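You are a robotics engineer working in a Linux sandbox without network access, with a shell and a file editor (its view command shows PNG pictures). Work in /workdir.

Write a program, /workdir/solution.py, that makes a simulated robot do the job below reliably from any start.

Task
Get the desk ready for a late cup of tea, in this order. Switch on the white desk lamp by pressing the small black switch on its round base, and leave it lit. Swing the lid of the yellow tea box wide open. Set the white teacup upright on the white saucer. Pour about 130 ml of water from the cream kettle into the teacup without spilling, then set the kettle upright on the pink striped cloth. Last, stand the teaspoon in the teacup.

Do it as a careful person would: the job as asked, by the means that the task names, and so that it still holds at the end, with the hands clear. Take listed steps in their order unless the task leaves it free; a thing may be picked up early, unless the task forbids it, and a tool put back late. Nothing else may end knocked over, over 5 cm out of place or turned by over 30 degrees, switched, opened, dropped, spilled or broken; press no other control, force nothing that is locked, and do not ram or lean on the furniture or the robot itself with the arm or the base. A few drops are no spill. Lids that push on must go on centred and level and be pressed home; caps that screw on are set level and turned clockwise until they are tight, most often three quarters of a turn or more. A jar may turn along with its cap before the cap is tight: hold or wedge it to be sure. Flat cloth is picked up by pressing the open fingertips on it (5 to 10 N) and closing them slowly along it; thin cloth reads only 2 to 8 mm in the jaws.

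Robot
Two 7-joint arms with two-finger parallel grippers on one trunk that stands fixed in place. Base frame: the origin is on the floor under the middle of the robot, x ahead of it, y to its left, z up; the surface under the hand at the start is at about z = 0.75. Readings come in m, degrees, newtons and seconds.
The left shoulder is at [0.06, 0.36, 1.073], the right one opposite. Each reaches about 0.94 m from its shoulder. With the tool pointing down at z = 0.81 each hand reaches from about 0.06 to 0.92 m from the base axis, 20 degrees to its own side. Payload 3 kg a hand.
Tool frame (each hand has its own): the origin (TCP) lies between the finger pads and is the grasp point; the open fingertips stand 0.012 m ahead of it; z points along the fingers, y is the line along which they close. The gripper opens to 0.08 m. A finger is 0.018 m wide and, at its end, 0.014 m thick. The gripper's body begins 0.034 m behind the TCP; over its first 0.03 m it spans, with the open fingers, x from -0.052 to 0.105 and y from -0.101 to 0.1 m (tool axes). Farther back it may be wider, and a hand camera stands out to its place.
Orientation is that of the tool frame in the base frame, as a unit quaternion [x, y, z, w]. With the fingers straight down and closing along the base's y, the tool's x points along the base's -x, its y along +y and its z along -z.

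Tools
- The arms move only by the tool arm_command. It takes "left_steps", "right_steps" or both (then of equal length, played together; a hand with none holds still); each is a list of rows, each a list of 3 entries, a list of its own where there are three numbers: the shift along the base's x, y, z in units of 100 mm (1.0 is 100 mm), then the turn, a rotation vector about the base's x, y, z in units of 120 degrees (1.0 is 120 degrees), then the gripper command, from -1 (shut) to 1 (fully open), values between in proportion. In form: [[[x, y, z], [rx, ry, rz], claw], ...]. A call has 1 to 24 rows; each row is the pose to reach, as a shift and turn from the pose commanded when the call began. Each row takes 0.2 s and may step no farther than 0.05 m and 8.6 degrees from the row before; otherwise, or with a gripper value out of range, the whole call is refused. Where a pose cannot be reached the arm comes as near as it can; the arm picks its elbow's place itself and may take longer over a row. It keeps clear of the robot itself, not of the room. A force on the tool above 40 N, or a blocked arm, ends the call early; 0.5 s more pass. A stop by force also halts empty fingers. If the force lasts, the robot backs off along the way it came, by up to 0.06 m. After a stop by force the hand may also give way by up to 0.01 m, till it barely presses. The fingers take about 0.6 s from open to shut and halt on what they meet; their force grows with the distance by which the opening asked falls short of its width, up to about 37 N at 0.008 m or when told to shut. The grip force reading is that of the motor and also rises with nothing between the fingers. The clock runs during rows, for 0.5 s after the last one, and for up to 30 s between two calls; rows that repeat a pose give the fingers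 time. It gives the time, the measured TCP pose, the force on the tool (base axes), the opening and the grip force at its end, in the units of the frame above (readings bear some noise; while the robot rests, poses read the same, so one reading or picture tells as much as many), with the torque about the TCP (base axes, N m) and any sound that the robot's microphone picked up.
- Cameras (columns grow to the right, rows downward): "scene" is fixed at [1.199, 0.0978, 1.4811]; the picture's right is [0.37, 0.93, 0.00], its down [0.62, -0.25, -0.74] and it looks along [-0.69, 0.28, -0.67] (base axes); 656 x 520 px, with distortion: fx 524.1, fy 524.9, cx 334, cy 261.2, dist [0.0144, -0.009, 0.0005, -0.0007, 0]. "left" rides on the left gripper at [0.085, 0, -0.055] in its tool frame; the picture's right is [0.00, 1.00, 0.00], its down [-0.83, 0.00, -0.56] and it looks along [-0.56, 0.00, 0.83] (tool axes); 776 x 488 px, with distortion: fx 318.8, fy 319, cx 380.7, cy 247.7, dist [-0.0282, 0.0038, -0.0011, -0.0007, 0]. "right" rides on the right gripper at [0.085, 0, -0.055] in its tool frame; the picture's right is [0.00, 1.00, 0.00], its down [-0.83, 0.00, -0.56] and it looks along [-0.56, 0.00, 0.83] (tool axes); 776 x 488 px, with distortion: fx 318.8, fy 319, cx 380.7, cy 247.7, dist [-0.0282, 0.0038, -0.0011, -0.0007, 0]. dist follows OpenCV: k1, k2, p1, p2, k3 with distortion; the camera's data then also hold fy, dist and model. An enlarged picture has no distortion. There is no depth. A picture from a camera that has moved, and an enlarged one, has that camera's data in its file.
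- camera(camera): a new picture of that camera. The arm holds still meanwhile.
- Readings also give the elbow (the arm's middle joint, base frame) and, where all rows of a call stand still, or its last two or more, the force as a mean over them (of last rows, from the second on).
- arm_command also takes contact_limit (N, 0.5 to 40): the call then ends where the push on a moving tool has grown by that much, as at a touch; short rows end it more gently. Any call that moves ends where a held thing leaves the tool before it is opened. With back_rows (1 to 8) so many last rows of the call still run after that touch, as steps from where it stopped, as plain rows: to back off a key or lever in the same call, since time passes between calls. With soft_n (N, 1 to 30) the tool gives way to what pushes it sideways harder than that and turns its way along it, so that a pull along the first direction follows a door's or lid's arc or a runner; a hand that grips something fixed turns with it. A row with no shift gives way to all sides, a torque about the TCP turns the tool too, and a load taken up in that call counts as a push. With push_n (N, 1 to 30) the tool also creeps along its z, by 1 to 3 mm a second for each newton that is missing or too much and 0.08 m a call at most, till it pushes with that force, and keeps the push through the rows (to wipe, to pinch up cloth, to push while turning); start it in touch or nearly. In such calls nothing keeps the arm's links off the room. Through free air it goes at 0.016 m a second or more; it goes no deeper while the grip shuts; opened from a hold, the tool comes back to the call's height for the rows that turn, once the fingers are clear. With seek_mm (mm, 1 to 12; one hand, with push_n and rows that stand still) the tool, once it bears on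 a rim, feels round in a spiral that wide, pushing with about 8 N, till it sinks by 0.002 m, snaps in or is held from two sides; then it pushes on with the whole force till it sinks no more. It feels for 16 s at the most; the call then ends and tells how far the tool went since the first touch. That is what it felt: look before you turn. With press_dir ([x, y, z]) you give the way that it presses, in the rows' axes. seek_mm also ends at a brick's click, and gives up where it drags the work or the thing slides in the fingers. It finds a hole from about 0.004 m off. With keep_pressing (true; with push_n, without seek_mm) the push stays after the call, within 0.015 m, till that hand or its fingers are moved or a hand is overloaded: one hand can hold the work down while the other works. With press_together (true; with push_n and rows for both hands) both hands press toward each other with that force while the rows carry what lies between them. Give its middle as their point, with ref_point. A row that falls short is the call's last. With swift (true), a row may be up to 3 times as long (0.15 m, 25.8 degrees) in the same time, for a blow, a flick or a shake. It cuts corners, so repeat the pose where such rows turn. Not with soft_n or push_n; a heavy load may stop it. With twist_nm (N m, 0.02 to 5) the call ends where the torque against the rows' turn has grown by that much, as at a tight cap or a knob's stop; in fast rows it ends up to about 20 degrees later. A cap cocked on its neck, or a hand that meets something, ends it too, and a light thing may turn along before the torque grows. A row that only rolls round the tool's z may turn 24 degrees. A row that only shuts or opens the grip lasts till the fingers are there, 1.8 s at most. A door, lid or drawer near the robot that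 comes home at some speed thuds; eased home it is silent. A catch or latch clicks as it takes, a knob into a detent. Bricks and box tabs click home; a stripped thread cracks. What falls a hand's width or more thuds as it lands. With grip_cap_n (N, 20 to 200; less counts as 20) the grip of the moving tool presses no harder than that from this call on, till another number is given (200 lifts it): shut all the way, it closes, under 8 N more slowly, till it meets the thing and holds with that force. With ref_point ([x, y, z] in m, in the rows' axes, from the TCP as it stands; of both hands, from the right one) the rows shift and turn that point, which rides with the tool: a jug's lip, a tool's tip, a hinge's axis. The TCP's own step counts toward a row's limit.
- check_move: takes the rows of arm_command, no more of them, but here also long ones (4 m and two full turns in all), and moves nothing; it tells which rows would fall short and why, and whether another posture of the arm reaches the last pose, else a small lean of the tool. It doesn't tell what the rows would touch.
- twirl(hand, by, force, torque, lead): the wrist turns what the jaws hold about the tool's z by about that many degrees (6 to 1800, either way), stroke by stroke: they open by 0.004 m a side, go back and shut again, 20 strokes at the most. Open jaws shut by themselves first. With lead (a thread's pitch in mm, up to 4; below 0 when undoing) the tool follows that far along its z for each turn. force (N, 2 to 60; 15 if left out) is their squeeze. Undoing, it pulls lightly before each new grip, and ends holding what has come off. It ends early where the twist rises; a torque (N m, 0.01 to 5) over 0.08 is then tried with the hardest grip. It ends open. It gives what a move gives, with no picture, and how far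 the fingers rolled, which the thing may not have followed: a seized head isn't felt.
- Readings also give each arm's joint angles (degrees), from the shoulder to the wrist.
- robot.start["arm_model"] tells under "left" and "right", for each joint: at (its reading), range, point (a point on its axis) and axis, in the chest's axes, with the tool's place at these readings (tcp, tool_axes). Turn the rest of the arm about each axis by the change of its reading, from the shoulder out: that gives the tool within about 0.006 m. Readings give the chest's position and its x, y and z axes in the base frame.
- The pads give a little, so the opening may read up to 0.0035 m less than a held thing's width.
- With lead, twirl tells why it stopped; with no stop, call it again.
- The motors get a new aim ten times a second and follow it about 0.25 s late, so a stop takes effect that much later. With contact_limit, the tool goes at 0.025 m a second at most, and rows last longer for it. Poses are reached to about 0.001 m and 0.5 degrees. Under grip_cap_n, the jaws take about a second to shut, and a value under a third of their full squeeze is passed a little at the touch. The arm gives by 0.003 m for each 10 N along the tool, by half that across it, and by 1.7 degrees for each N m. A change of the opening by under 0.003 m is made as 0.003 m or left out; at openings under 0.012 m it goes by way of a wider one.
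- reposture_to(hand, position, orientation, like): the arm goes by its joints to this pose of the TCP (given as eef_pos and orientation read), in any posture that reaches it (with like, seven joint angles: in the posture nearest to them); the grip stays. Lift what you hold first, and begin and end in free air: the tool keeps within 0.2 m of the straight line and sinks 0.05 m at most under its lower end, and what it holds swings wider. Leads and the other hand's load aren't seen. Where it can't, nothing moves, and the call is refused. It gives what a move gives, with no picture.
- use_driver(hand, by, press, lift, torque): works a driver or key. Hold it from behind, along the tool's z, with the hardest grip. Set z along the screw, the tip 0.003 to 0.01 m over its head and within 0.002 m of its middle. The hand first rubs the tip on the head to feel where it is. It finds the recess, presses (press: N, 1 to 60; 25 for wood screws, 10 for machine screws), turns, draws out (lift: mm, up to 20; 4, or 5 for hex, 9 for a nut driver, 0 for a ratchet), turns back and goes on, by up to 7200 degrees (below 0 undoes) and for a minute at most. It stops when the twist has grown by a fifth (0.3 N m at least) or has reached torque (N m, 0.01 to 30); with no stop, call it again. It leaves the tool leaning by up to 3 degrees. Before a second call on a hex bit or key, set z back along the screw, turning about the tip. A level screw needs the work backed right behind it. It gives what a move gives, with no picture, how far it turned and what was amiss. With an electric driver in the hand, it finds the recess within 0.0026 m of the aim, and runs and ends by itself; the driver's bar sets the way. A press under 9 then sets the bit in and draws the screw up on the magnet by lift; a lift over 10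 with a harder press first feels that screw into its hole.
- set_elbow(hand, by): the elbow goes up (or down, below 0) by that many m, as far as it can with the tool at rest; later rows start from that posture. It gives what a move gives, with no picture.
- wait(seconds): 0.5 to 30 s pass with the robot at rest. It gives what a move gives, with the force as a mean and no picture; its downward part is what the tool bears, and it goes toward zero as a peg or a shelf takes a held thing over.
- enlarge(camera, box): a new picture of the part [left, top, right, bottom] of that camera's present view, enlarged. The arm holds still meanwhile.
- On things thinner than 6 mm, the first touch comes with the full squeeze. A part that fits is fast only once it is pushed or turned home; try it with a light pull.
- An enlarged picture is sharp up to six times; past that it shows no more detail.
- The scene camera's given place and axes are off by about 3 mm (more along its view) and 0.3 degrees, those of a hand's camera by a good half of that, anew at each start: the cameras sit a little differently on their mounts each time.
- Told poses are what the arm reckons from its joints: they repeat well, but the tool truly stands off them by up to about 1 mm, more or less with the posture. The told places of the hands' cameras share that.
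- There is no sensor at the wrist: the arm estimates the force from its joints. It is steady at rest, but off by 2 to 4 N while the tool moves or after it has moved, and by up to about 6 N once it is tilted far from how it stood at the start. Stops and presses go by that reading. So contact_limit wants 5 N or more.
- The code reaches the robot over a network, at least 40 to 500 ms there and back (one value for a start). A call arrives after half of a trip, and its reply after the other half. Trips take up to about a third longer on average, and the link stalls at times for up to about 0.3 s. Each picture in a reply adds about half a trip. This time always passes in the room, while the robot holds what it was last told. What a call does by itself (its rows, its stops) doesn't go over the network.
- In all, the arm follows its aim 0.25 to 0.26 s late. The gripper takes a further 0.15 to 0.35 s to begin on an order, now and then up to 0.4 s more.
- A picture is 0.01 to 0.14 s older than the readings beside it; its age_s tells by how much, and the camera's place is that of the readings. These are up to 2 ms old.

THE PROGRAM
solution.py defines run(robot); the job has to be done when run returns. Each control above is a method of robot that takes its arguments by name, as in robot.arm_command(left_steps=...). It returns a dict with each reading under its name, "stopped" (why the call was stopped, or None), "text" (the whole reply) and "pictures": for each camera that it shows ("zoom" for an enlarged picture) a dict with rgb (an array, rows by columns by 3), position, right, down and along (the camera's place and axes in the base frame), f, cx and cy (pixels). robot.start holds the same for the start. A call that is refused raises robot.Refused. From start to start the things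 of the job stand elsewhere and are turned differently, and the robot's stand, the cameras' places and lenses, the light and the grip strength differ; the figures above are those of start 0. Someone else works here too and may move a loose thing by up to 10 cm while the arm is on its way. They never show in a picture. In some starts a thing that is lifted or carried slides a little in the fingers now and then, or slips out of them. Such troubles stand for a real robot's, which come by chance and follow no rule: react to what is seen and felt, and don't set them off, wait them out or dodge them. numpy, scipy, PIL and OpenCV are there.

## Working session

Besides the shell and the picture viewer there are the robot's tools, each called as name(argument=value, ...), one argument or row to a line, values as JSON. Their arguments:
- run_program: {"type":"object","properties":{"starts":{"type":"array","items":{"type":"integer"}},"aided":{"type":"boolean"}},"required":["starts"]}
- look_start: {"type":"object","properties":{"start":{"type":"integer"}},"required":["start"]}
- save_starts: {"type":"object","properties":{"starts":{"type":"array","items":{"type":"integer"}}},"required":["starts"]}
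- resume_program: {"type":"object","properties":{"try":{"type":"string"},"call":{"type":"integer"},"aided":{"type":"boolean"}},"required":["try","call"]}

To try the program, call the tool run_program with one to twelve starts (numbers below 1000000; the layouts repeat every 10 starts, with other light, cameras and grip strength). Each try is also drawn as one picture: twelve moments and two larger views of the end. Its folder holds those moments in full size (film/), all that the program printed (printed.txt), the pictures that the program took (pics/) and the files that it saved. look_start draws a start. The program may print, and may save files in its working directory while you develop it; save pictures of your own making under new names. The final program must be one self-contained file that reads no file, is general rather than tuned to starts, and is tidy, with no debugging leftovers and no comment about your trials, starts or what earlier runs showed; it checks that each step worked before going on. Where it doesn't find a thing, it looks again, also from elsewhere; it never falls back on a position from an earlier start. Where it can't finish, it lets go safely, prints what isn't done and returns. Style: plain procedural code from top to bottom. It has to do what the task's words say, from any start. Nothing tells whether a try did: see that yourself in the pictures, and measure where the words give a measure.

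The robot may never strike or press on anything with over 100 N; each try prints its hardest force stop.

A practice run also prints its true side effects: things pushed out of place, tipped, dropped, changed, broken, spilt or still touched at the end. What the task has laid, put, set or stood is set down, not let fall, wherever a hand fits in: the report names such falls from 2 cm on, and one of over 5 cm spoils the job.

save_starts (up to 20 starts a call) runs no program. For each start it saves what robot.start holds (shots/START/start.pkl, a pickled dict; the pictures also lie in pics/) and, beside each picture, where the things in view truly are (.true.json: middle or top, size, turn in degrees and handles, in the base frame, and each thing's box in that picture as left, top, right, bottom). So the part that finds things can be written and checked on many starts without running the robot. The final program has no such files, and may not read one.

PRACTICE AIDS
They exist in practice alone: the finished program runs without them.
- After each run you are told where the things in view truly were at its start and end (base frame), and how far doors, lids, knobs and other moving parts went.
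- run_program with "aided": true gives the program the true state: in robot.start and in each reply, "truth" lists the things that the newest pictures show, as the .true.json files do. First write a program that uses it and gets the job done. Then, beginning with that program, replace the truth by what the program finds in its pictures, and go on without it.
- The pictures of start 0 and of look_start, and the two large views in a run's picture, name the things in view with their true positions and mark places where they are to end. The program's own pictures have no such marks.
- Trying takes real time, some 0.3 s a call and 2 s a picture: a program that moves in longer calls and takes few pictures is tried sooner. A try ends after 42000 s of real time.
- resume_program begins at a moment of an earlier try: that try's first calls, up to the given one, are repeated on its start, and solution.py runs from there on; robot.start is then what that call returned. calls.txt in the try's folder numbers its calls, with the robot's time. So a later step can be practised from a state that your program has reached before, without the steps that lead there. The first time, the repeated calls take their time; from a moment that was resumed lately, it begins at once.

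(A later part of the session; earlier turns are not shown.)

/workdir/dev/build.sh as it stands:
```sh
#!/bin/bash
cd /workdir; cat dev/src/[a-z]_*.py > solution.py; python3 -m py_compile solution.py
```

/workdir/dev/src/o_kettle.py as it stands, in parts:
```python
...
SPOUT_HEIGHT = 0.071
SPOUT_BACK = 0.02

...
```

View /tmp/sp.png

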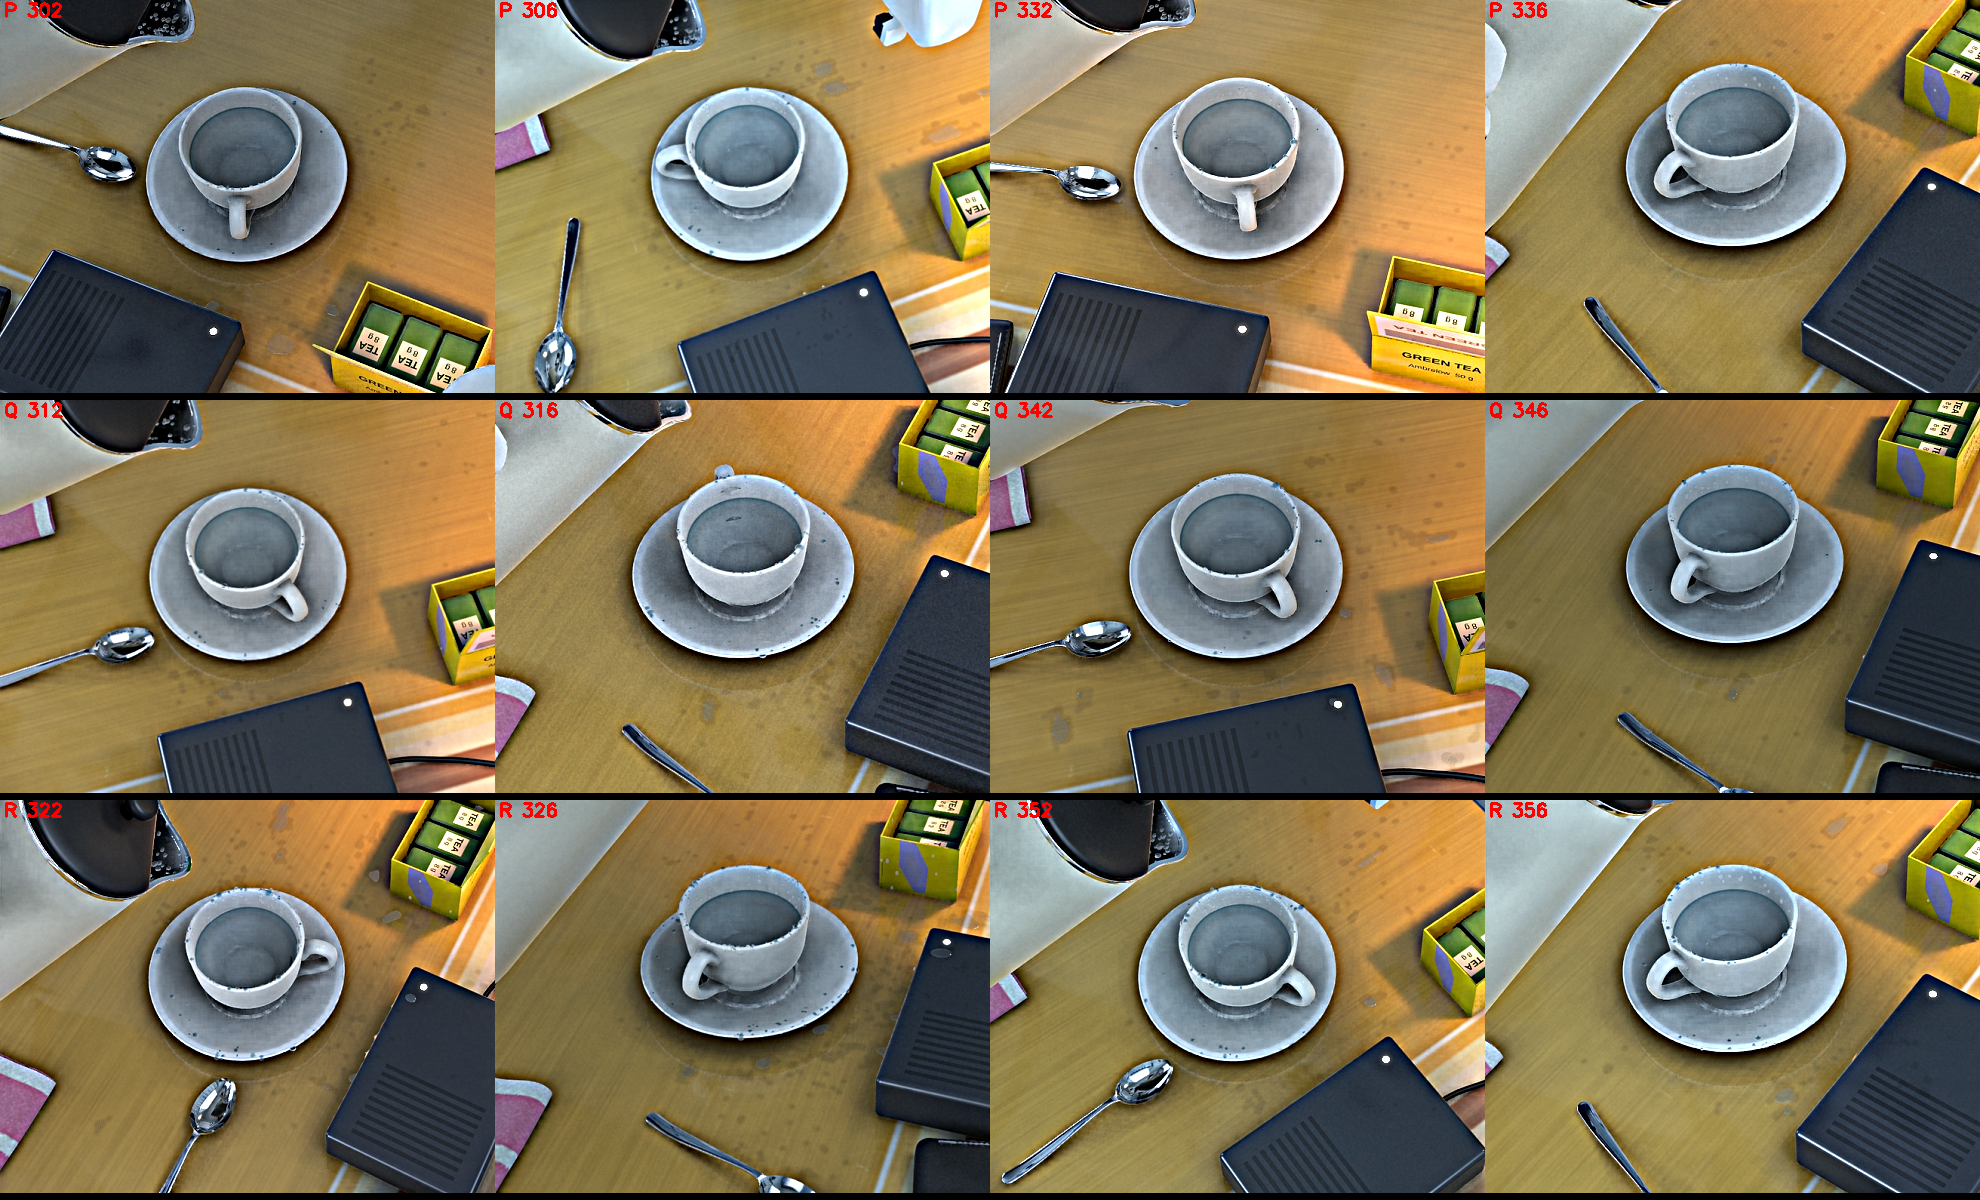

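```bash
cd /workdir; sed -i 's/^SPOUT_BACK = 0.02$/SPOUT_BACK = 0.023/' dev/src/o_kettle.py; bash dev/build.sh; cp solution.py dev/old/final_b.py; diff dev/old/final_a.py solution.py; ls -d runs/*_start{4010,5121,6232,7343,8454,9565,10676,11787,12898,13909} 2>/dev/null
```

```text
1639c1639
< SPOUT_BACK = 0.02
---
> SPOUT_BACK = 0.023
1670a1671,1681
> def toe_clearance(yaw):
>     """How far the pouring kettle's toe keeps off the desk: least over bare wood, most over what is unknown."""
>     things = state["things"]
>     under = placed(ring(0.05, 0, 8, (0.17, 0)), standing(things["cup"][0], yaw))
>     if desk_is_bare(under):
>         return 0.014
>     # Nothing tall stands where the cloth and the spoon lie, or where the kettle was taken from.
>     is_flat = np.any([within(things[name][0], 0.085)(under) for name in ("cloth", "spoon", "kettle") if name in things], axis=0)
>     return 0.024 if desk_is_bare(under[~is_flat]) else 0.044
> 
> 
1698c1709
<         clearance = 0.014 if desk_is_bare(placed(ring(0.05, 0, 8, (0.17, 0)), standing(state["things"]["cup"][0], yaw))) else 0.044
---
>         clearance = toe_clearance(yaw)
```

run_program(
  starts=[4010,5121,6232,7343,8454,9565,10676,11787,12898,13909],
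)

```text
start 4010: the program ran to its end; ended at 588 s after 306 calls; force stops 0; side effects: none; picture: runs/051_start4010/film.png
truly, at the start (base frame, m): desk lamp switch middle [0.749, 0.585, 0.772], slid to -0.0 (shut 0.0, open 0.002); tea box lid middle [0.544, 0.445, 0.8], turned to -0.0 degrees (shut 0.0, open 115.0); teacup middle [0.436, 0.391, 0.781], turned 140.0 degrees; saucer middle [0.608, 0.269, 0.76], turned -45.0 degrees; kettle middle [0.373, 0.168, 0.848], turned 121.0 degrees; dish cloth middle [0.643, 0.007, 0.753], its own corners [[0.535, 0.008, 0.751], [0.539, 0.003, 0.753], [0.542, 0.006, 0.754], [0.543, 0.011, 0.756]], 27% lying open; teaspoon middle [0.778, 0.176, 0.757], turned 59.0 degrees; kettle lid middle [0.387, 0.144, 0.949], turned to -0.0 degrees (shut 0.0, open 82.0); kettle switch middle [0.444, 0.238, 0.772], turned to -0.0 degrees (shut 0.0, open 14.0); scale power key middle [0.808, 0.095, 0.766], slid to -0.0 (shut 0.0, open 0.002); tea box middle [0.544, 0.446, 0.774], turned -45.0 degrees; game console middle [0.742, 0.375, 0.767], turned -45.0 degrees; scale tare key middle [0.875, 0.006, 0.766], slid to -0.0 (shut 0.0, open 0.002)
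truly, at the end (base frame, m): desk lamp switch middle [0.749, 0.585, 0.772], slid to -0.0 (shut 0.0, open 0.002); tea box lid middle [0.581, 0.482, 0.83], turned to 108.3 degrees (shut 0.0, open 115.0); teacup middle [0.601, 0.276, 0.787], turned 145.0 degrees; saucer middle [0.608, 0.269, 0.76], turned -45.0 degrees; kettle middle [0.653, -0.025, 0.852], turned -76.0 degrees; dish cloth middle [0.642, 0.01, 0.752], its own corners [[0.534, 0.008, 0.751], [0.538, 0.003, 0.753], [0.541, 0.007, 0.754], [0.541, 0.012, 0.757]], 26% lying open; teaspoon middle [0.607, 0.238, 0.811], turned 79.0 degrees
truly, parts that move: desk lamp switch slides from 0 (shut) to 2 (open) mm: -0 at the start, -0 to 1.5 on the way, -0 at the end; tea box lid turns from 0 (shut) to 115 (open) degrees: -0 at the start, -0 to 108.3 on the way, 108.3 at the end; kettle lid turns from 0 (shut) to 82 (open) degrees: -0 at the start, -0 to -0 on the way, -0 at the end; kettle switch turns from 0 (shut) to 14 (open) degrees: -0 at the start, -0 to -0 on the way, 0 at the end; scale power key slides from 0 (shut) to 2 (open) mm: -0 at the start, -0 to -0 on the way, -0 at the end; scale tare key slides from 0 (shut) to 2 (open) mm: -0 at the start, -0 to -0 on the way, -0 at the end; left desk drawer slides from 0 (shut) to 320 (open) mm: 0 at the start, 0 to 0 on the way, 0 at the end; exercise book cover turns from 180 (shut) to 0 (open) degrees: 0 at the start, 0 to 0 on the way, 0 at the end
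Trouble while trying to stand the spoon in the cup: the left hand did not get where it should (stopped in row 4 (left hand): the held thing left the tool; the commanded pose is now the measured one).
The desk is ready; the cup holds about 127 ml.

start 5121: the program ran to its end; ended at 441 s after 233 calls; force stops 0; side effects: none; picture: runs/051_start5121/film.png
truly, at the start (base frame, m): desk lamp switch middle [0.893, -0.216, 0.772], slid to -0.0 (shut 0.0, open 0.002); tea box lid middle [0.649, -0.17, 0.8], turned to -0.0 degrees (shut 0.0, open 115.0); teacup middle [0.412, -0.163, 0.781], turned -86.0 degrees; saucer middle [0.57, -0.34, 0.76], turned -90.0 degrees; kettle middle [0.359, -0.367, 0.848], turned 177.0 degrees; dish cloth middle [0.41, -0.55, 0.753], its own corners [[0.334, -0.473, 0.751], [0.333, -0.48, 0.753], [0.337, -0.479, 0.754], [0.341, -0.476, 0.756]], 27% lying open; teaspoon middle [0.616, -0.496, 0.757], turned -8.0 degrees; kettle lid middle [0.387, -0.369, 0.949], turned to -0.0 degrees (shut 0.0, open 82.0); kettle switch middle [0.34, -0.27, 0.772], turned to -0.0 degrees (shut 0.0, open 14.0); tea box middle [0.65, -0.17, 0.774], turned -90.0 degrees; scale power key middle [0.588, -0.604, 0.766], slid to -0.0 (shut 0.0, open 0.002)
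truly, at the end (base frame, m): desk lamp switch middle [0.893, -0.216, 0.772], slid to -0.0 (shut 0.0, open 0.002); tea box lid middle [0.698, -0.17, 0.829], turned to 111.3 degrees (shut 0.0, open 115.0); teacup middle [0.569, -0.352, 0.787], turned -89.0 degrees; saucer middle [0.57, -0.34, 0.76], turned -90.0 degrees; kettle middle [0.412, -0.521, 0.852], turned 87.0 degrees; dish cloth middle [0.41, -0.547, 0.752], its own corners [[0.334, -0.469, 0.751], [0.333, -0.476, 0.753], [0.338, -0.475, 0.755], [0.342, -0.472, 0.758]], 27% lying open; teaspoon middle [0.541, -0.319, 0.812], turned -23.0 degrees; kettle lid middle [0.411, -0.548, 0.953], turned to -0.0 degrees (shut 0.0, open 82.0)
truly, parts that move: desk lamp switch slides from 0 (shut) to 2 (open) mm: -0 at the start, -0 to 1.3 on the way, -0 at the end; tea box lid turns from 0 (shut) to 115 (open) degrees: -0 at the start, -0 to 111.3 on the way, 111.3 at the end; kettle lid turns from 0 (shut) to 82 (open) degrees: -0 at the start, -0 to -0 on the way, -0 at the end; kettle switch turns from 0 (shut) to 14 (open) degrees: -0 at the start, -0 to -0 on the way, 0 at the end; scale power key slides from 0 (shut) to 2 (open) mm: -0 at the start, -0 to -0 on the way, -0 at the end; scale tare key slides from 0 (shut) to 2 (open) mm: -0 at the start, -0 to -0 on the way, -0 at the end
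The desk is ready; the cup holds about 121 ml.

start 6232: the program ran to its end; ended at 356 s after 217 calls; force stops 0; side effects: none; picture: runs/051_start6232/film.png
truly, at the start (base frame, m): desk lamp switch middle [0.893, -0.166, 0.772], slid to -0.0 (shut 0.0, open 0.002); tea box lid middle [0.649, -0.12, 0.8], turned to -0.0 degrees (shut 0.0, open 115.0); teacup middle [0.485, -0.103, 0.781], turned 21.0 degrees; saucer middle [0.57, -0.29, 0.76], turned -90.0 degrees; kettle middle [0.391, -0.29, 0.848], turned 0.0 degrees; dish cloth middle [0.41, -0.5, 0.753], its own corners [[0.334, -0.423, 0.751], [0.333, -0.43, 0.753], [0.337, -0.429, 0.754], [0.341, -0.426, 0.756]], 27% lying open; teaspoon middle [0.6, -0.44, 0.757], turned 90.0 degrees; kettle lid middle [0.363, -0.289, 0.949], turned to -0.0 degrees (shut 0.0, open 82.0); kettle switch middle [0.415, -0.387, 0.772], turned to -0.0 degrees (shut 0.0, open 14.0); tea box middle [0.65, -0.12, 0.774], turned -90.0 degrees; scale power key middle [0.588, -0.554, 0.766], slid to -0.0 (shut 0.0, open 0.002)
truly, at the end (base frame, m): desk lamp switch middle [0.893, -0.166, 0.772], slid to -0.0 (shut 0.0, open 0.002); tea box lid middle [0.7, -0.12, 0.83], turned to 108.6 degrees (shut 0.0, open 115.0); teacup middle [0.581, -0.283, 0.787], turned 22.0 degrees; saucer middle [0.57, -0.29, 0.76], turned -90.0 degrees; kettle middle [0.383, -0.521, 0.852], turned -151.0 degrees; dish cloth middle [0.412, -0.498, 0.752], its own corners [[0.337, -0.421, 0.751], [0.336, -0.427, 0.753], [0.341, -0.427, 0.755], [0.345, -0.424, 0.757]], 26% lying open; teaspoon middle [0.593, -0.311, 0.811], turned 123.0 degrees; kettle lid middle [0.408, -0.509, 0.953], turned to -0.0 degrees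 (shut 0.0, open 82.0)
truly, parts that move: desk lamp switch slides from 0 (shut) to 2 (open) mm: -0 at the start, -0 to 2 on the way, -0 at the end; tea box lid turns from 0 (shut) to 115 (open) degrees: -0 at the start, -0 to 108.6 on the way, 108.6 at the end; kettle lid turns from 0 (shut) to 82 (open) degrees: -0 at the start, -0 to -0 on the way, -0 at the end; kettle switch turns from 0 (shut) to 14 (open) degrees: -0 at the start, -0 to -0 on the way, 0 at the end; scale power key slides from 0 (shut) to 2 (open) mm: -0 at the start, -0 to -0 on the way, -0 at the end; scale tare key slides from 0 (shut) to 2 (open) mm: -0 at the start, -0 to -0 on the way, -0 at the end
The desk is ready; the cup holds about 131 ml.

start 7343: the program ran to its end; ended at 520 s after 263 calls; force stops 0; side effects: none; picture: runs/051_start7343/film.png
truly, at the start (base frame, m): desk lamp switch middle [0.943, -0.216, 0.772], slid to -0.0 (shut 0.0, open 0.002); tea box lid middle [0.699, -0.17, 0.8], turned to -0.0 degrees (shut 0.0, open 115.0); teacup middle [0.333, -0.147, 0.781], turned 69.0 degrees; saucer middle [0.62, -0.34, 0.76], turned -90.0 degrees; kettle middle [0.441, -0.34, 0.848], turned 0.0 degrees; dish cloth middle [0.46, -0.55, 0.753], its own corners [[0.384, -0.473, 0.751], [0.383, -0.48, 0.753], [0.387, -0.479, 0.754], [0.391, -0.476, 0.756]], 27% lying open; teaspoon middle [0.618, -0.494, 0.757], turned 32.0 degrees; kettle lid middle [0.413, -0.339, 0.949], turned to -0.0 degrees (shut 0.0, open 82.0); kettle switch middle [0.465, -0.437, 0.772], turned to -0.0 degrees (shut 0.0, open 14.0)
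truly, at the end (base frame, m): desk lamp switch middle [0.943, -0.216, 0.772], slid to -0.0 (shut 0.0, open 0.002); tea box lid middle [0.749, -0.17, 0.829], turned to 111.0 degrees (shut 0.0, open 115.0); teacup middle [0.632, -0.336, 0.787], turned 29.0 degrees; saucer middle [0.62, -0.34, 0.76], turned -90.0 degrees; kettle middle [0.425, -0.552, 0.852], turned 177.0 degrees; dish cloth middle [0.461, -0.55, 0.752], its own corners [[0.385, -0.474, 0.751], [0.384, -0.48, 0.753], [0.388, -0.48, 0.756], [0.392, -0.477, 0.759]], 26% lying open; teaspoon middle [0.639, -0.368, 0.811], turned 123.0 degrees; kettle lid middle [0.453, -0.554, 0.953], turned to -0.0 degrees (shut 0.0, open 82.0)
truly, parts that move: desk lamp switch slides from 0 (shut) to 2 (open) mm: -0 at the start, -0 to 1.8 on the way, -0 at the end; tea box lid turns from 0 (shut) to 115 (open) degrees: -0 at the start, -0 to 111 on the way, 111 at the end; kettle lid turns from 0 (shut) to 82 (open) degrees: -0 at the start, -0 to -0 on the way, -0 at the end; kettle switch turns from 0 (shut) to 14 (open) degrees: -0 at the start, -0 to -0 on the way, 0 at the end; scale power key slides from 0 (shut) to 2 (open) mm: -0 at the start, -0 to -0 on the way, -0 at the end; left desk drawer slides from 0 (shut) to 320 (open) mm: 0 at the start, 0 to 0 on the way, 0 at the end; scale tare key slides from 0 (shut) to 2 (open) mm: -0 at the start, -0 to -0 on the way, -0 at the end; exercise book cover turns from 180 (shut) to 0 (open) degrees: 0 at the start, 0 to 0 on the way, 0 at the end
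The desk is ready; the cup holds about 130 ml.

start 8454: the program ran to its end; ended at 434 s after 237 calls; force stops 0; side effects: none; picture: runs/051_start8454/film.png
truly, at the start (base frame, m): desk lamp switch middle [0.893, -0.166, 0.772], slid to -0.0 (shut 0.0, open 0.002); tea box lid middle [0.649, -0.12, 0.8], turned to -0.0 degrees (shut 0.0, open 115.0); teacup middle [0.362, -0.096, 0.781], turned -161.0 degrees; saucer middle [0.57, -0.29, 0.76], turned -90.0 degrees; kettle middle [0.345, -0.289, 0.848], turned 21.0 degrees; dish cloth middle [0.41, -0.5, 0.753], its own corners [[0.334, -0.423, 0.751], [0.333, -0.43, 0.753], [0.337, -0.429, 0.754], [0.341, -0.426, 0.756]], 27% lying open; teaspoon middle [0.615, -0.468, 0.757], turned 6.0 degrees; kettle lid middle [0.319, -0.298, 0.949], turned to -0.0 degrees (shut 0.0, open 82.0); kettle switch middle [0.402, -0.37, 0.772], turned to -0.0 degrees (shut 0.0, open 14.0); tea box middle [0.65, -0.12, 0.774], turned -90.0 degrees; scale power key middle [0.588, -0.554, 0.766], slid to -0.0 (shut 0.0, open 0.002); scale tare key middle [0.573, -0.665, 0.766], slid to -0.0 (shut 0.0, open 0.002); desk scale middle [0.656, -0.62, 0.759], turned -98.0 degrees; desk lamp middle [0.89, -0.081, 0.978], turned -145.0 degrees; game console middle [0.74, -0.31, 0.767], turned -90.0 degrees; wallet middle [0.775, -0.45, 0.759], turned -78.0 degrees
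truly, at the end (base frame, m): desk lamp switch middle [0.893, -0.166, 0.772], slid to -0.0 (shut 0.0, open 0.002); tea box lid middle [0.698, -0.12, 0.829], turned to 112.8 degrees (shut 0.0, open 115.0); teacup middle [0.573, -0.3, 0.787], turned -75.0 degrees; saucer middle [0.57, -0.29, 0.76], turned -90.0 degrees; kettle middle [0.387, -0.481, 0.852], turned 143.0 degrees; dish cloth middle [0.411, -0.501, 0.752], its own corners [[0.334, -0.426, 0.751], [0.333, -0.432, 0.753], [0.338, -0.432, 0.755], [0.341, -0.429, 0.759]], 27% lying open; teaspoon middle [0.545, -0.269, 0.812], turned -29.0 degrees; kettle lid middle [0.409, -0.499, 0.953], turned to -0.0 degrees (shut 0.0, open 82.0)
truly, parts that move: desk lamp switch slides from 0 (shut) to 2 (open) mm: -0 at the start, -0 to 1.7 on the way, -0 at the end; tea box lid turns from 0 (shut) to 115 (open) degrees: -0 at the start, -0 to 112.8 on the way, 112.8 at the end; kettle lid turns from 0 (shut) to 82 (open) degrees: -0 at the start, -0 to -0 on the way, -0 at the end; kettle switch turns from 0 (shut) to 14 (open) degrees: -0 at the start, -0 to -0 on the way, 0 at the end; scale power key slides from 0 (shut) to 2 (open) mm: -0 at the start, -0 to -0 on the way, -0 at the end; scale tare key slides from 0 (shut) to 2 (open) mm: -0 at the start, -0 to -0 on the way, -0 at the end
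The desk is ready; the cup holds about 130 ml.

start 9565: the program ran to its end; ended at 397 s after 235 calls; force stops 0; side effects: none; picture: runs/051_start9565/film.png
truly, at the start (base frame, m): desk lamp switch middle [0.749, 0.585, 0.772], slid to -0.0 (shut 0.0, open 0.002); tea box lid middle [0.544, 0.445, 0.8], turned to -0.0 degrees (shut 0.0, open 115.0); teacup middle [0.319, 0.197, 0.781], turned -134.0 degrees; saucer middle [0.608, 0.269, 0.76], turned -45.0 degrees; kettle middle [0.482, 0.142, 0.848], turned 45.0 degrees; dish cloth middle [0.643, 0.007, 0.753], its own corners [[0.535, 0.008, 0.751], [0.539, 0.002, 0.753], [0.542, 0.006, 0.754], [0.543, 0.011, 0.756]], 27% lying open; teaspoon middle [0.768, 0.191, 0.757], turned 35.0 degrees; kettle lid middle [0.462, 0.123, 0.949], turned to -0.0 degrees (shut 0.0, open 82.0); kettle switch middle [0.567, 0.091, 0.772], turned to -0.0 degrees (shut 0.0, open 14.0); tea box middle [0.544, 0.445, 0.774], turned -45.0 degrees
truly, at the end (base frame, m): desk lamp switch middle [0.749, 0.585, 0.772], slid to -0.0 (shut 0.0, open 0.002); tea box lid middle [0.579, 0.48, 0.829], turned to 111.4 degrees (shut 0.0, open 115.0); teacup middle [0.615, 0.259, 0.787], turned -50.0 degrees; saucer middle [0.608, 0.269, 0.76], turned -45.0 degrees; kettle middle [0.615, 0.017, 0.852], turned 158.0 degrees; dish cloth middle [0.646, 0.006, 0.752], its own corners [[0.538, 0.006, 0.751], [0.542, 0.001, 0.753], [0.544, 0.005, 0.756], [0.545, 0.009, 0.759]], 27% lying open; teaspoon middle [0.58, 0.252, 0.811], turned 32.0 degrees
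truly, parts that move: desk lamp switch slides from 0 (shut) to 2 (open) mm: -0 at the start, -0 to 1.5 on the way, -0 at the end; tea box lid turns from 0 (shut) to 115 (open) degrees: -0 at the start, -0 to 111.4 on the way, 111.4 at the end; kettle lid turns from 0 (shut) to 82 (open) degrees: -0 at the start, -0 to -0 on the way, -0 at the end; kettle switch turns from 0 (shut) to 14 (open) degrees: -0 at the start, -0 to -0 on the way, 0 at the end; left desk drawer slides from 0 (shut) to 320 (open) mm: 0 at the start, 0 to 0 on the way, 0 at the end; scale power key slides from 0 (shut) to 2 (open) mm: -0 at the start, -0 to -0 on the way, -0 at the end; scale tare key slides from 0 (shut) to 2 (open) mm: -0 at the start, -0 to -0 on the way, -0 at the end
The desk is ready; the cup holds about 131 ml.

start 10676: the program ran to its end; ended at 426 s after 215 calls; force stops 0; side effects: none; picture: runs/051_start10676/film.png
truly, at the start (base frame, m): desk lamp switch middle [0.893, -0.166, 0.772], slid to -0.0 (shut 0.0, open 0.002); tea box lid middle [0.649, -0.12, 0.8], turned to -0.0 degrees (shut 0.0, open 115.0); teacup middle [0.452, -0.094, 0.781], turned -145.0 degrees; saucer middle [0.57, -0.29, 0.76], turned -90.0 degrees; kettle middle [0.391, -0.29, 0.848], turned 0.0 degrees; dish cloth middle [0.41, -0.5, 0.753], its own corners [[0.334, -0.423, 0.751], [0.333, -0.43, 0.753], [0.337, -0.429, 0.754], [0.341, -0.426, 0.756]], 27% lying open; teaspoon middle [0.615, -0.45, 0.757], turned -21.0 degrees; kettle lid middle [0.363, -0.289, 0.949], turned to -0.0 degrees (shut 0.0, open 82.0); kettle switch middle [0.415, -0.387, 0.772], turned to -0.0 degrees (shut 0.0, open 14.0); scale power key middle [0.588, -0.554, 0.766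], slid to -0.0 (shut 0.0, open 0.002); scale tare key middle [0.573, -0.665, 0.766], slid to -0.0 (shut 0.0, open 0.002); tea box middle [0.65, -0.12, 0.774], turned -90.0 degrees; game console middle [0.74, -0.31, 0.767], turned -90.0 degrees; desk scale middle [0.656, -0.62, 0.759], turned -98.0 degrees; wallet middle [0.775, -0.45, 0.759], turned -78.0 degrees
truly, at the end (base frame, m): desk lamp switch middle [0.893, -0.166, 0.772], slid to -0.0 (shut 0.0, open 0.002); tea box lid middle [0.701, -0.12, 0.83], turned to 107.3 degrees (shut 0.0, open 115.0); teacup middle [0.565, -0.303, 0.787], turned -108.0 degrees; saucer middle [0.57, -0.29, 0.76], turned -90.0 degrees; kettle middle [0.394, -0.53, 0.852], turned -127.0 degrees; dish cloth middle [0.411, -0.498, 0.752], its own corners [[0.335, -0.422, 0.751], [0.334, -0.428, 0.753], [0.338, -0.427, 0.754], [0.342, -0.424, 0.757]], 27% lying open; teaspoon middle [0.54, -0.279, 0.811], turned -24.0 degrees; kettle lid middle [0.412, -0.509, 0.953], turned to -0.0 degrees (shut 0.0, open 82.0)
truly, parts that move: desk lamp switch slides from 0 (shut) to 2 (open) mm: -0 at the start, -0 to 2 on the way, -0 at the end; tea box lid turns from 0 (shut) to 115 (open) degrees: -0 at the start, -0 to 107.3 on the way, 107.3 at the end; kettle lid turns from 0 (shut) to 82 (open) degrees: -0 at the start, -0 to -0 on the way, -0 at the end; kettle switch turns from 0 (shut) to 14 (open) degrees: -0 at the start, -0 to -0 on the way, 0 at the end; scale power key slides from 0 (shut) to 2 (open) mm: -0 at the start, -0 to -0 on the way, -0 at the end; scale tare key slides from 0 (shut) to 2 (open) mm: -0 at the start, -0 to -0 on the way, -0 at the end; exercise book cover turns from 180 (shut) to 0 (open) degrees: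 0 at the start, 0 to 0 on the way, 0 at the end
The desk is ready; the cup holds about 127 ml.

start 11787: the program ran to its end; ended at 430 s after 238 calls; force stops 0; side effects: none; picture: runs/051_start11787/film.png
truly, at the start (base frame, m): desk lamp switch middle [0.893, -0.166, 0.772], slid to -0.0 (shut 0.0, open 0.002); tea box lid middle [0.649, -0.12, 0.8], turned to -0.0 degrees (shut 0.0, open 115.0); teacup middle [0.382, -0.112, 0.781], turned -133.0 degrees; saucer middle [0.593, -0.262, 0.76], turned -180.0 degrees; kettle middle [0.323, -0.332, 0.848], turned 179.0 degrees; dish cloth middle [0.41, -0.5, 0.753], its own corners [[0.334, -0.423, 0.751], [0.333, -0.43, 0.753], [0.337, -0.429, 0.754], [0.341, -0.426, 0.756]], 27% lying open; teaspoon middle [0.568, -0.475, 0.757], turned 168.0 degrees; kettle lid middle [0.351, -0.332, 0.949], turned to -0.0 degrees (shut 0.0, open 82.0); kettle switch middle [0.3, -0.235, 0.772], turned to -0.0 degrees (shut 0.0, open 14.0); scale power key middle [0.588, -0.554, 0.766], slid to -0.0 (shut 0.0, open 0.002); tea box middle [0.65, -0.12, 0.774], turned -90.0 degrees; desk lamp middle [0.89, -0.081, 0.978], turned -145.0 degrees
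truly, at the end (base frame, m): desk lamp switch middle [0.893, -0.166, 0.772], slid to -0.0 (shut 0.0, open 0.002); tea box lid middle [0.699, -0.12, 0.829], turned to 113.5 degrees (shut 0.0, open 115.0); teacup middle [0.593, -0.274, 0.787], turned -92.0 degrees; saucer middle [0.593, -0.262, 0.76], turned -180.0 degrees; kettle middle [0.386, -0.478, 0.852], turned 144.0 degrees; dish cloth middle [0.41, -0.5, 0.752], its own corners [[0.334, -0.424, 0.751], [0.333, -0.43, 0.753], [0.337, -0.43, 0.756], [0.341, -0.427, 0.758]], 27% lying open; teaspoon middle [0.614, -0.287, 0.811], turned 127.0 degrees; kettle lid middle [0.409, -0.496, 0.953], turned to -0.0 degrees (shut 0.0, open 82.0)
truly, parts that move: desk lamp switch slides from 0 (shut) to 2 (open) mm: -0 at the start, -0 to 1.8 on the way, -0 at the end; tea box lid turns from 0 (shut) to 115 (open) degrees: -0 at the start, -0 to 113.5 on the way, 113.5 at the end; kettle lid turns from 0 (shut) to 82 (open) degrees: -0 at the start, -0 to -0 on the way, -0 at the end; kettle switch turns from 0 (shut) to 14 (open) degrees: -0 at the start, -0 to -0 on the way, 0 at the end; scale power key slides from 0 (shut) to 2 (open) mm: -0 at the start, -0 to -0 on the way, -0 at the end; scale tare key slides from 0 (shut) to 2 (open) mm: -0 at the start, -0 to -0 on the way, -0 at the end
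The desk is ready; the cup holds about 120 ml.

start 12898: the program ran to its end; ended at 462 s after 215 calls; force stops 0; side effects: none; picture: runs/051_start12898/film.png
truly, at the start (base frame, m): desk lamp switch middle [0.893, -0.117, 0.772], slid to -0.0 (shut 0.0, open 0.002); tea box lid middle [0.649, -0.07, 0.8], turned to -0.0 degrees (shut 0.0, open 115.0); teacup middle [0.516, -0.038, 0.781], turned 2.0 degrees; saucer middle [0.57, -0.24, 0.76], turned -90.0 degrees; kettle middle [0.338, -0.106, 0.848], turned 80.0 degrees; dish cloth middle [0.41, -0.45, 0.753], its own corners [[0.334, -0.373, 0.751], [0.333, -0.38, 0.753], [0.337, -0.379, 0.754], [0.341, -0.376, 0.756]], 27% lying open; teaspoon middle [0.604, -0.439, 0.757], turned 170.0 degrees; scale power key middle [0.588, -0.504, 0.766], slid to -0.0 (shut 0.0, open 0.002); tea box middle [0.65, -0.07, 0.774], turned -90.0 degrees; desk lamp middle [0.89, -0.031, 0.978], turned -145.0 degrees; desk scale middle [0.655, -0.57, 0.759], turned -98.0 degrees; scale tare key middle [0.572, -0.615, 0.766], slid to -0.0 (shut 0.0, open 0.002); wallet middle [0.775, -0.4, 0.759], turned -78.0 degrees; game console middle [0.74, -0.26, 0.767], turned -90.0 degrees; kettle switch middle [0.438, -0.099, 0.772], turned to -0.0 degrees (shut 0.0, open 14.0)
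truly, at the end (base frame, m): desk lamp switch middle [0.893, -0.117, 0.772], slid to -0.0 (shut 0.0, open 0.002); tea box lid middle [0.7, -0.07, 0.83], turned to 108.4 degrees (shut 0.0, open 115.0); teacup middle [0.581, -0.238, 0.787], turned 3.0 degrees; saucer middle [0.57, -0.24, 0.76], turned -90.0 degrees; kettle middle [0.406, -0.427, 0.852], turned 103.0 degrees; dish cloth middle [0.409, -0.448, 0.752], its own corners [[0.333, -0.372, 0.751], [0.332, -0.379, 0.753], [0.336, -0.378, 0.755], [0.34, -0.375, 0.757]], 27% lying open; teaspoon middle [0.6, -0.247, 0.811], turned 165.0 degrees; kettle lid middle [0.412, -0.454, 0.953], turned to -0.0 degrees (shut 0.0, open 82.0)
truly, parts that move: desk lamp switch slides from 0 (shut) to 2 (open) mm: -0 at the start, -0 to 2 on the way, -0 at the end; tea box lid turns from 0 (shut) to 115 (open) degrees: -0 at the start, -0 to 108.4 on the way, 108.4 at the end; scale power key slides from 0 (shut) to 2 (open) mm: -0 at the start, -0 to -0 on the way, -0 at the end; scale tare key slides from 0 (shut) to 2 (open) mm: -0 at the start, -0 to -0 on the way, -0 at the end; kettle switch turns from 0 (shut) to 14 (open) degrees: -0 at the start, -0 to -0 on the way, 0 at the end; kettle lid turns from 0 (shut) to 82 (open) degrees: -0 at the start, -0 to -0 on the way, -0 at the end
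The desk is ready; the cup holds about 124 ml.

start 13909: the program ran to its end; ended at 415 s after 243 calls; force stops 0; side effects: none; picture: runs/051_start13909/film.png
truly, at the start (base frame, m): desk lamp switch middle [0.893, -0.166, 0.772], slid to -0.0 (shut 0.0, open 0.002); tea box lid middle [0.649, -0.12, 0.8], turned to -0.0 degrees (shut 0.0, open 115.0); teacup middle [0.39, -0.129, 0.781], turned -96.0 degrees; saucer middle [0.57, -0.29, 0.76], turned -90.0 degrees; kettle middle [0.391, -0.29, 0.848], turned 0.0 degrees; dish cloth middle [0.41, -0.5, 0.753], its own corners [[0.334, -0.423, 0.751], [0.333, -0.43, 0.753], [0.337, -0.429, 0.754], [0.341, -0.426, 0.756]], 27% lying open; teaspoon middle [0.59, -0.411, 0.757], turned -5.0 degrees; kettle lid middle [0.363, -0.289, 0.949], turned to -0.0 degrees (shut 0.0, open 82.0); kettle switch middle [0.415, -0.387, 0.772], turned to -0.0 degrees (shut 0.0, open 14.0); scale power key middle [0.588, -0.554, 0.766], slid to -0.0 (shut 0.0, open 0.002); tea box middle [0.65, -0.12, 0.774], turned -90.0 degrees; scale tare key middle [0.573, -0.665, 0.766], slid to -0.0 (shut 0.0, open 0.002); game console middle [0.74, -0.31, 0.767], turned -90.0 degrees; desk scale middle [0.656, -0.62, 0.759], turned -98.0 degrees; wallet middle [0.775, -0.45, 0.759], turned -78.0 degrees
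truly, at the end (base frame, m): desk lamp switch middle [0.893, -0.166, 0.772], slid to -0.0 (shut 0.0, open 0.002); tea box lid middle [0.698, -0.12, 0.829], turned to 111.4 degrees (shut 0.0, open 115.0); teacup middle [0.569, -0.3, 0.787], turned -94.0 degrees; saucer middle [0.57, -0.29, 0.76], turned -90.0 degrees; kettle middle [0.393, -0.524, 0.852], turned -131.0 degrees; dish cloth middle [0.41, -0.499, 0.752], its own corners [[0.334, -0.422, 0.751], [0.333, -0.429, 0.753], [0.338, -0.428, 0.755], [0.342, -0.425, 0.757]], 27% lying open; teaspoon middle [0.562, -0.318, 0.811], turned 72.0 degrees; kettle lid middle [0.411, -0.504, 0.953], turned to -0.0 degrees (shut 0.0, open 82.0)
truly, parts that move: desk lamp switch slides from 0 (shut) to 2 (open) mm: -0 at the start, -0 to 1.5 on the way, -0 at the end; tea box lid turns from 0 (shut) to 115 (open) degrees: -0 at the start, -0 to 111.4 on the way, 111.4 at the end; kettle lid turns from 0 (shut) to 82 (open) degrees: -0 at the start, -0 to -0 on the way, -0 at the end; kettle switch turns from 0 (shut) to 14 (open) degrees: -0 at the start, -0 to -0 on the way, 0 at the end; scale power key slides from 0 (shut) to 2 (open) mm: -0 at the start, -0 to -0 on the way, -0 at the end; scale tare key slides from 0 (shut) to 2 (open) mm: -0 at the start, -0 to -0 on the way, -0 at the end
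The desk is ready; the cup holds about 122 ml.
```

```bash
cd /workdir; cmp solution.py dev/old/final_b.py && cmp solution.py runs/051_start4010/solution.py && echo same; python3 - <<'E'
import glob
from PIL import Image, ImageDraw
ds=sorted(glob.glob('runs/051_start*'))
W,H=656,520
m=Image.new('RGB',(3*W,2*H)); m2=Image.new('RGB',(2*W,2*H))
for i,d in enumerate(ds):
    f=sorted(glob.glob(d+'/pics/*_scene.png'))[-1]
    im=Image.open(f).convert('RGB'); ImageDraw.Draw(im).text((8,8),d[5:],fill=(255,0,0))
    if i<6: m.paste(im,((i%3)*W,(i//3)*H))
    else: m2.paste(im,(((i-6)%2)*W,((i-6)//2)*H))
m.save('/tmp/e0.png'); m2.save('/tmp/e1.png')
E
ls runs/051_start4010/pics | grep png | tail -48 | tr '\n' ' '; echo; sed -n '232,290p' runs/051_start4010/calls.txt | awk '{printf "%s:%s:%s ",$1,$2,substr($4,1,3)}'
```

```text
same
237_right.png 246_scene.png 247_left.png 248_right.png 249_zoom.png 250_zoom.png 251_zoom.png 252_zoom.png 253_zoom.png 254_zoom.png 255_zoom.png 256_zoom.png 257_zoom.png 258_zoom.png 259_zoom.png 260_zoom.png 261_zoom.png 262_zoom.png 263_zoom.png 264_zoom.png 269_left.png 274_left.png 278_scene.png 279_left.png 280_right.png 281_zoom.png 282_zoom.png 283_zoom.png 284_zoom.png 285_zoom.png 286_zoom.png 287_zoom.png 288_zoom.png 294_left.png 296_left.png 308_left.png 313_left.png 315_left.png 321_scene.png 322_left.png 323_right.png 328_scene.png 329_left.png 330_right.png 335_left.png 338_scene.png 339_left.png 340_right.png 
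232:427.4:enl 233:428.0:enl 234:428.6:enl 235:429.2:enl 236:435.8:arm 237:438.4:rep 238:441.0:rep 239:441.3:cam 240:444.9:arm 241:448.2:arm 242:451.1:arm 243:453.6:arm 244:454.0:cam 245:457.4:rep 246:460.3:rep 247:460.5:cam 248:460.9:cam 249:461.5:cam 250:467.1:enl 251:467.6:enl 252:468.3:enl 253:468.8:enl 254:469.5:enl 255:470.1:enl 256:470.7:enl 257:471.2:enl 258:482.6:arm 259:484.7:rep 260:486.9:rep 261:489.5:rep 262:489.7:cam 263:492.4:arm 264:492.6:cam 265:499.2:arm 266:500.4:arm 267:501.6:arm 268:503.6:arm 269:509.1:arm 270:514.6:arm 271:516.1:arm 272:518.5:arm 273:520.6:arm 274:523.4:arm 275:523.6:cam 276:527.5:rep 277:529.6:rep 278:535.4:arm 279:538.4:rep 280:538.7:cam 281:541.5:arm 282:541.7:cam 283:548.3:arm 284:549.4:arm 285:551.4:arm 286:553.1:arm 287:553.3:cam 288:553.8:cam 289:554.3:cam 290:560.4:arm 
```

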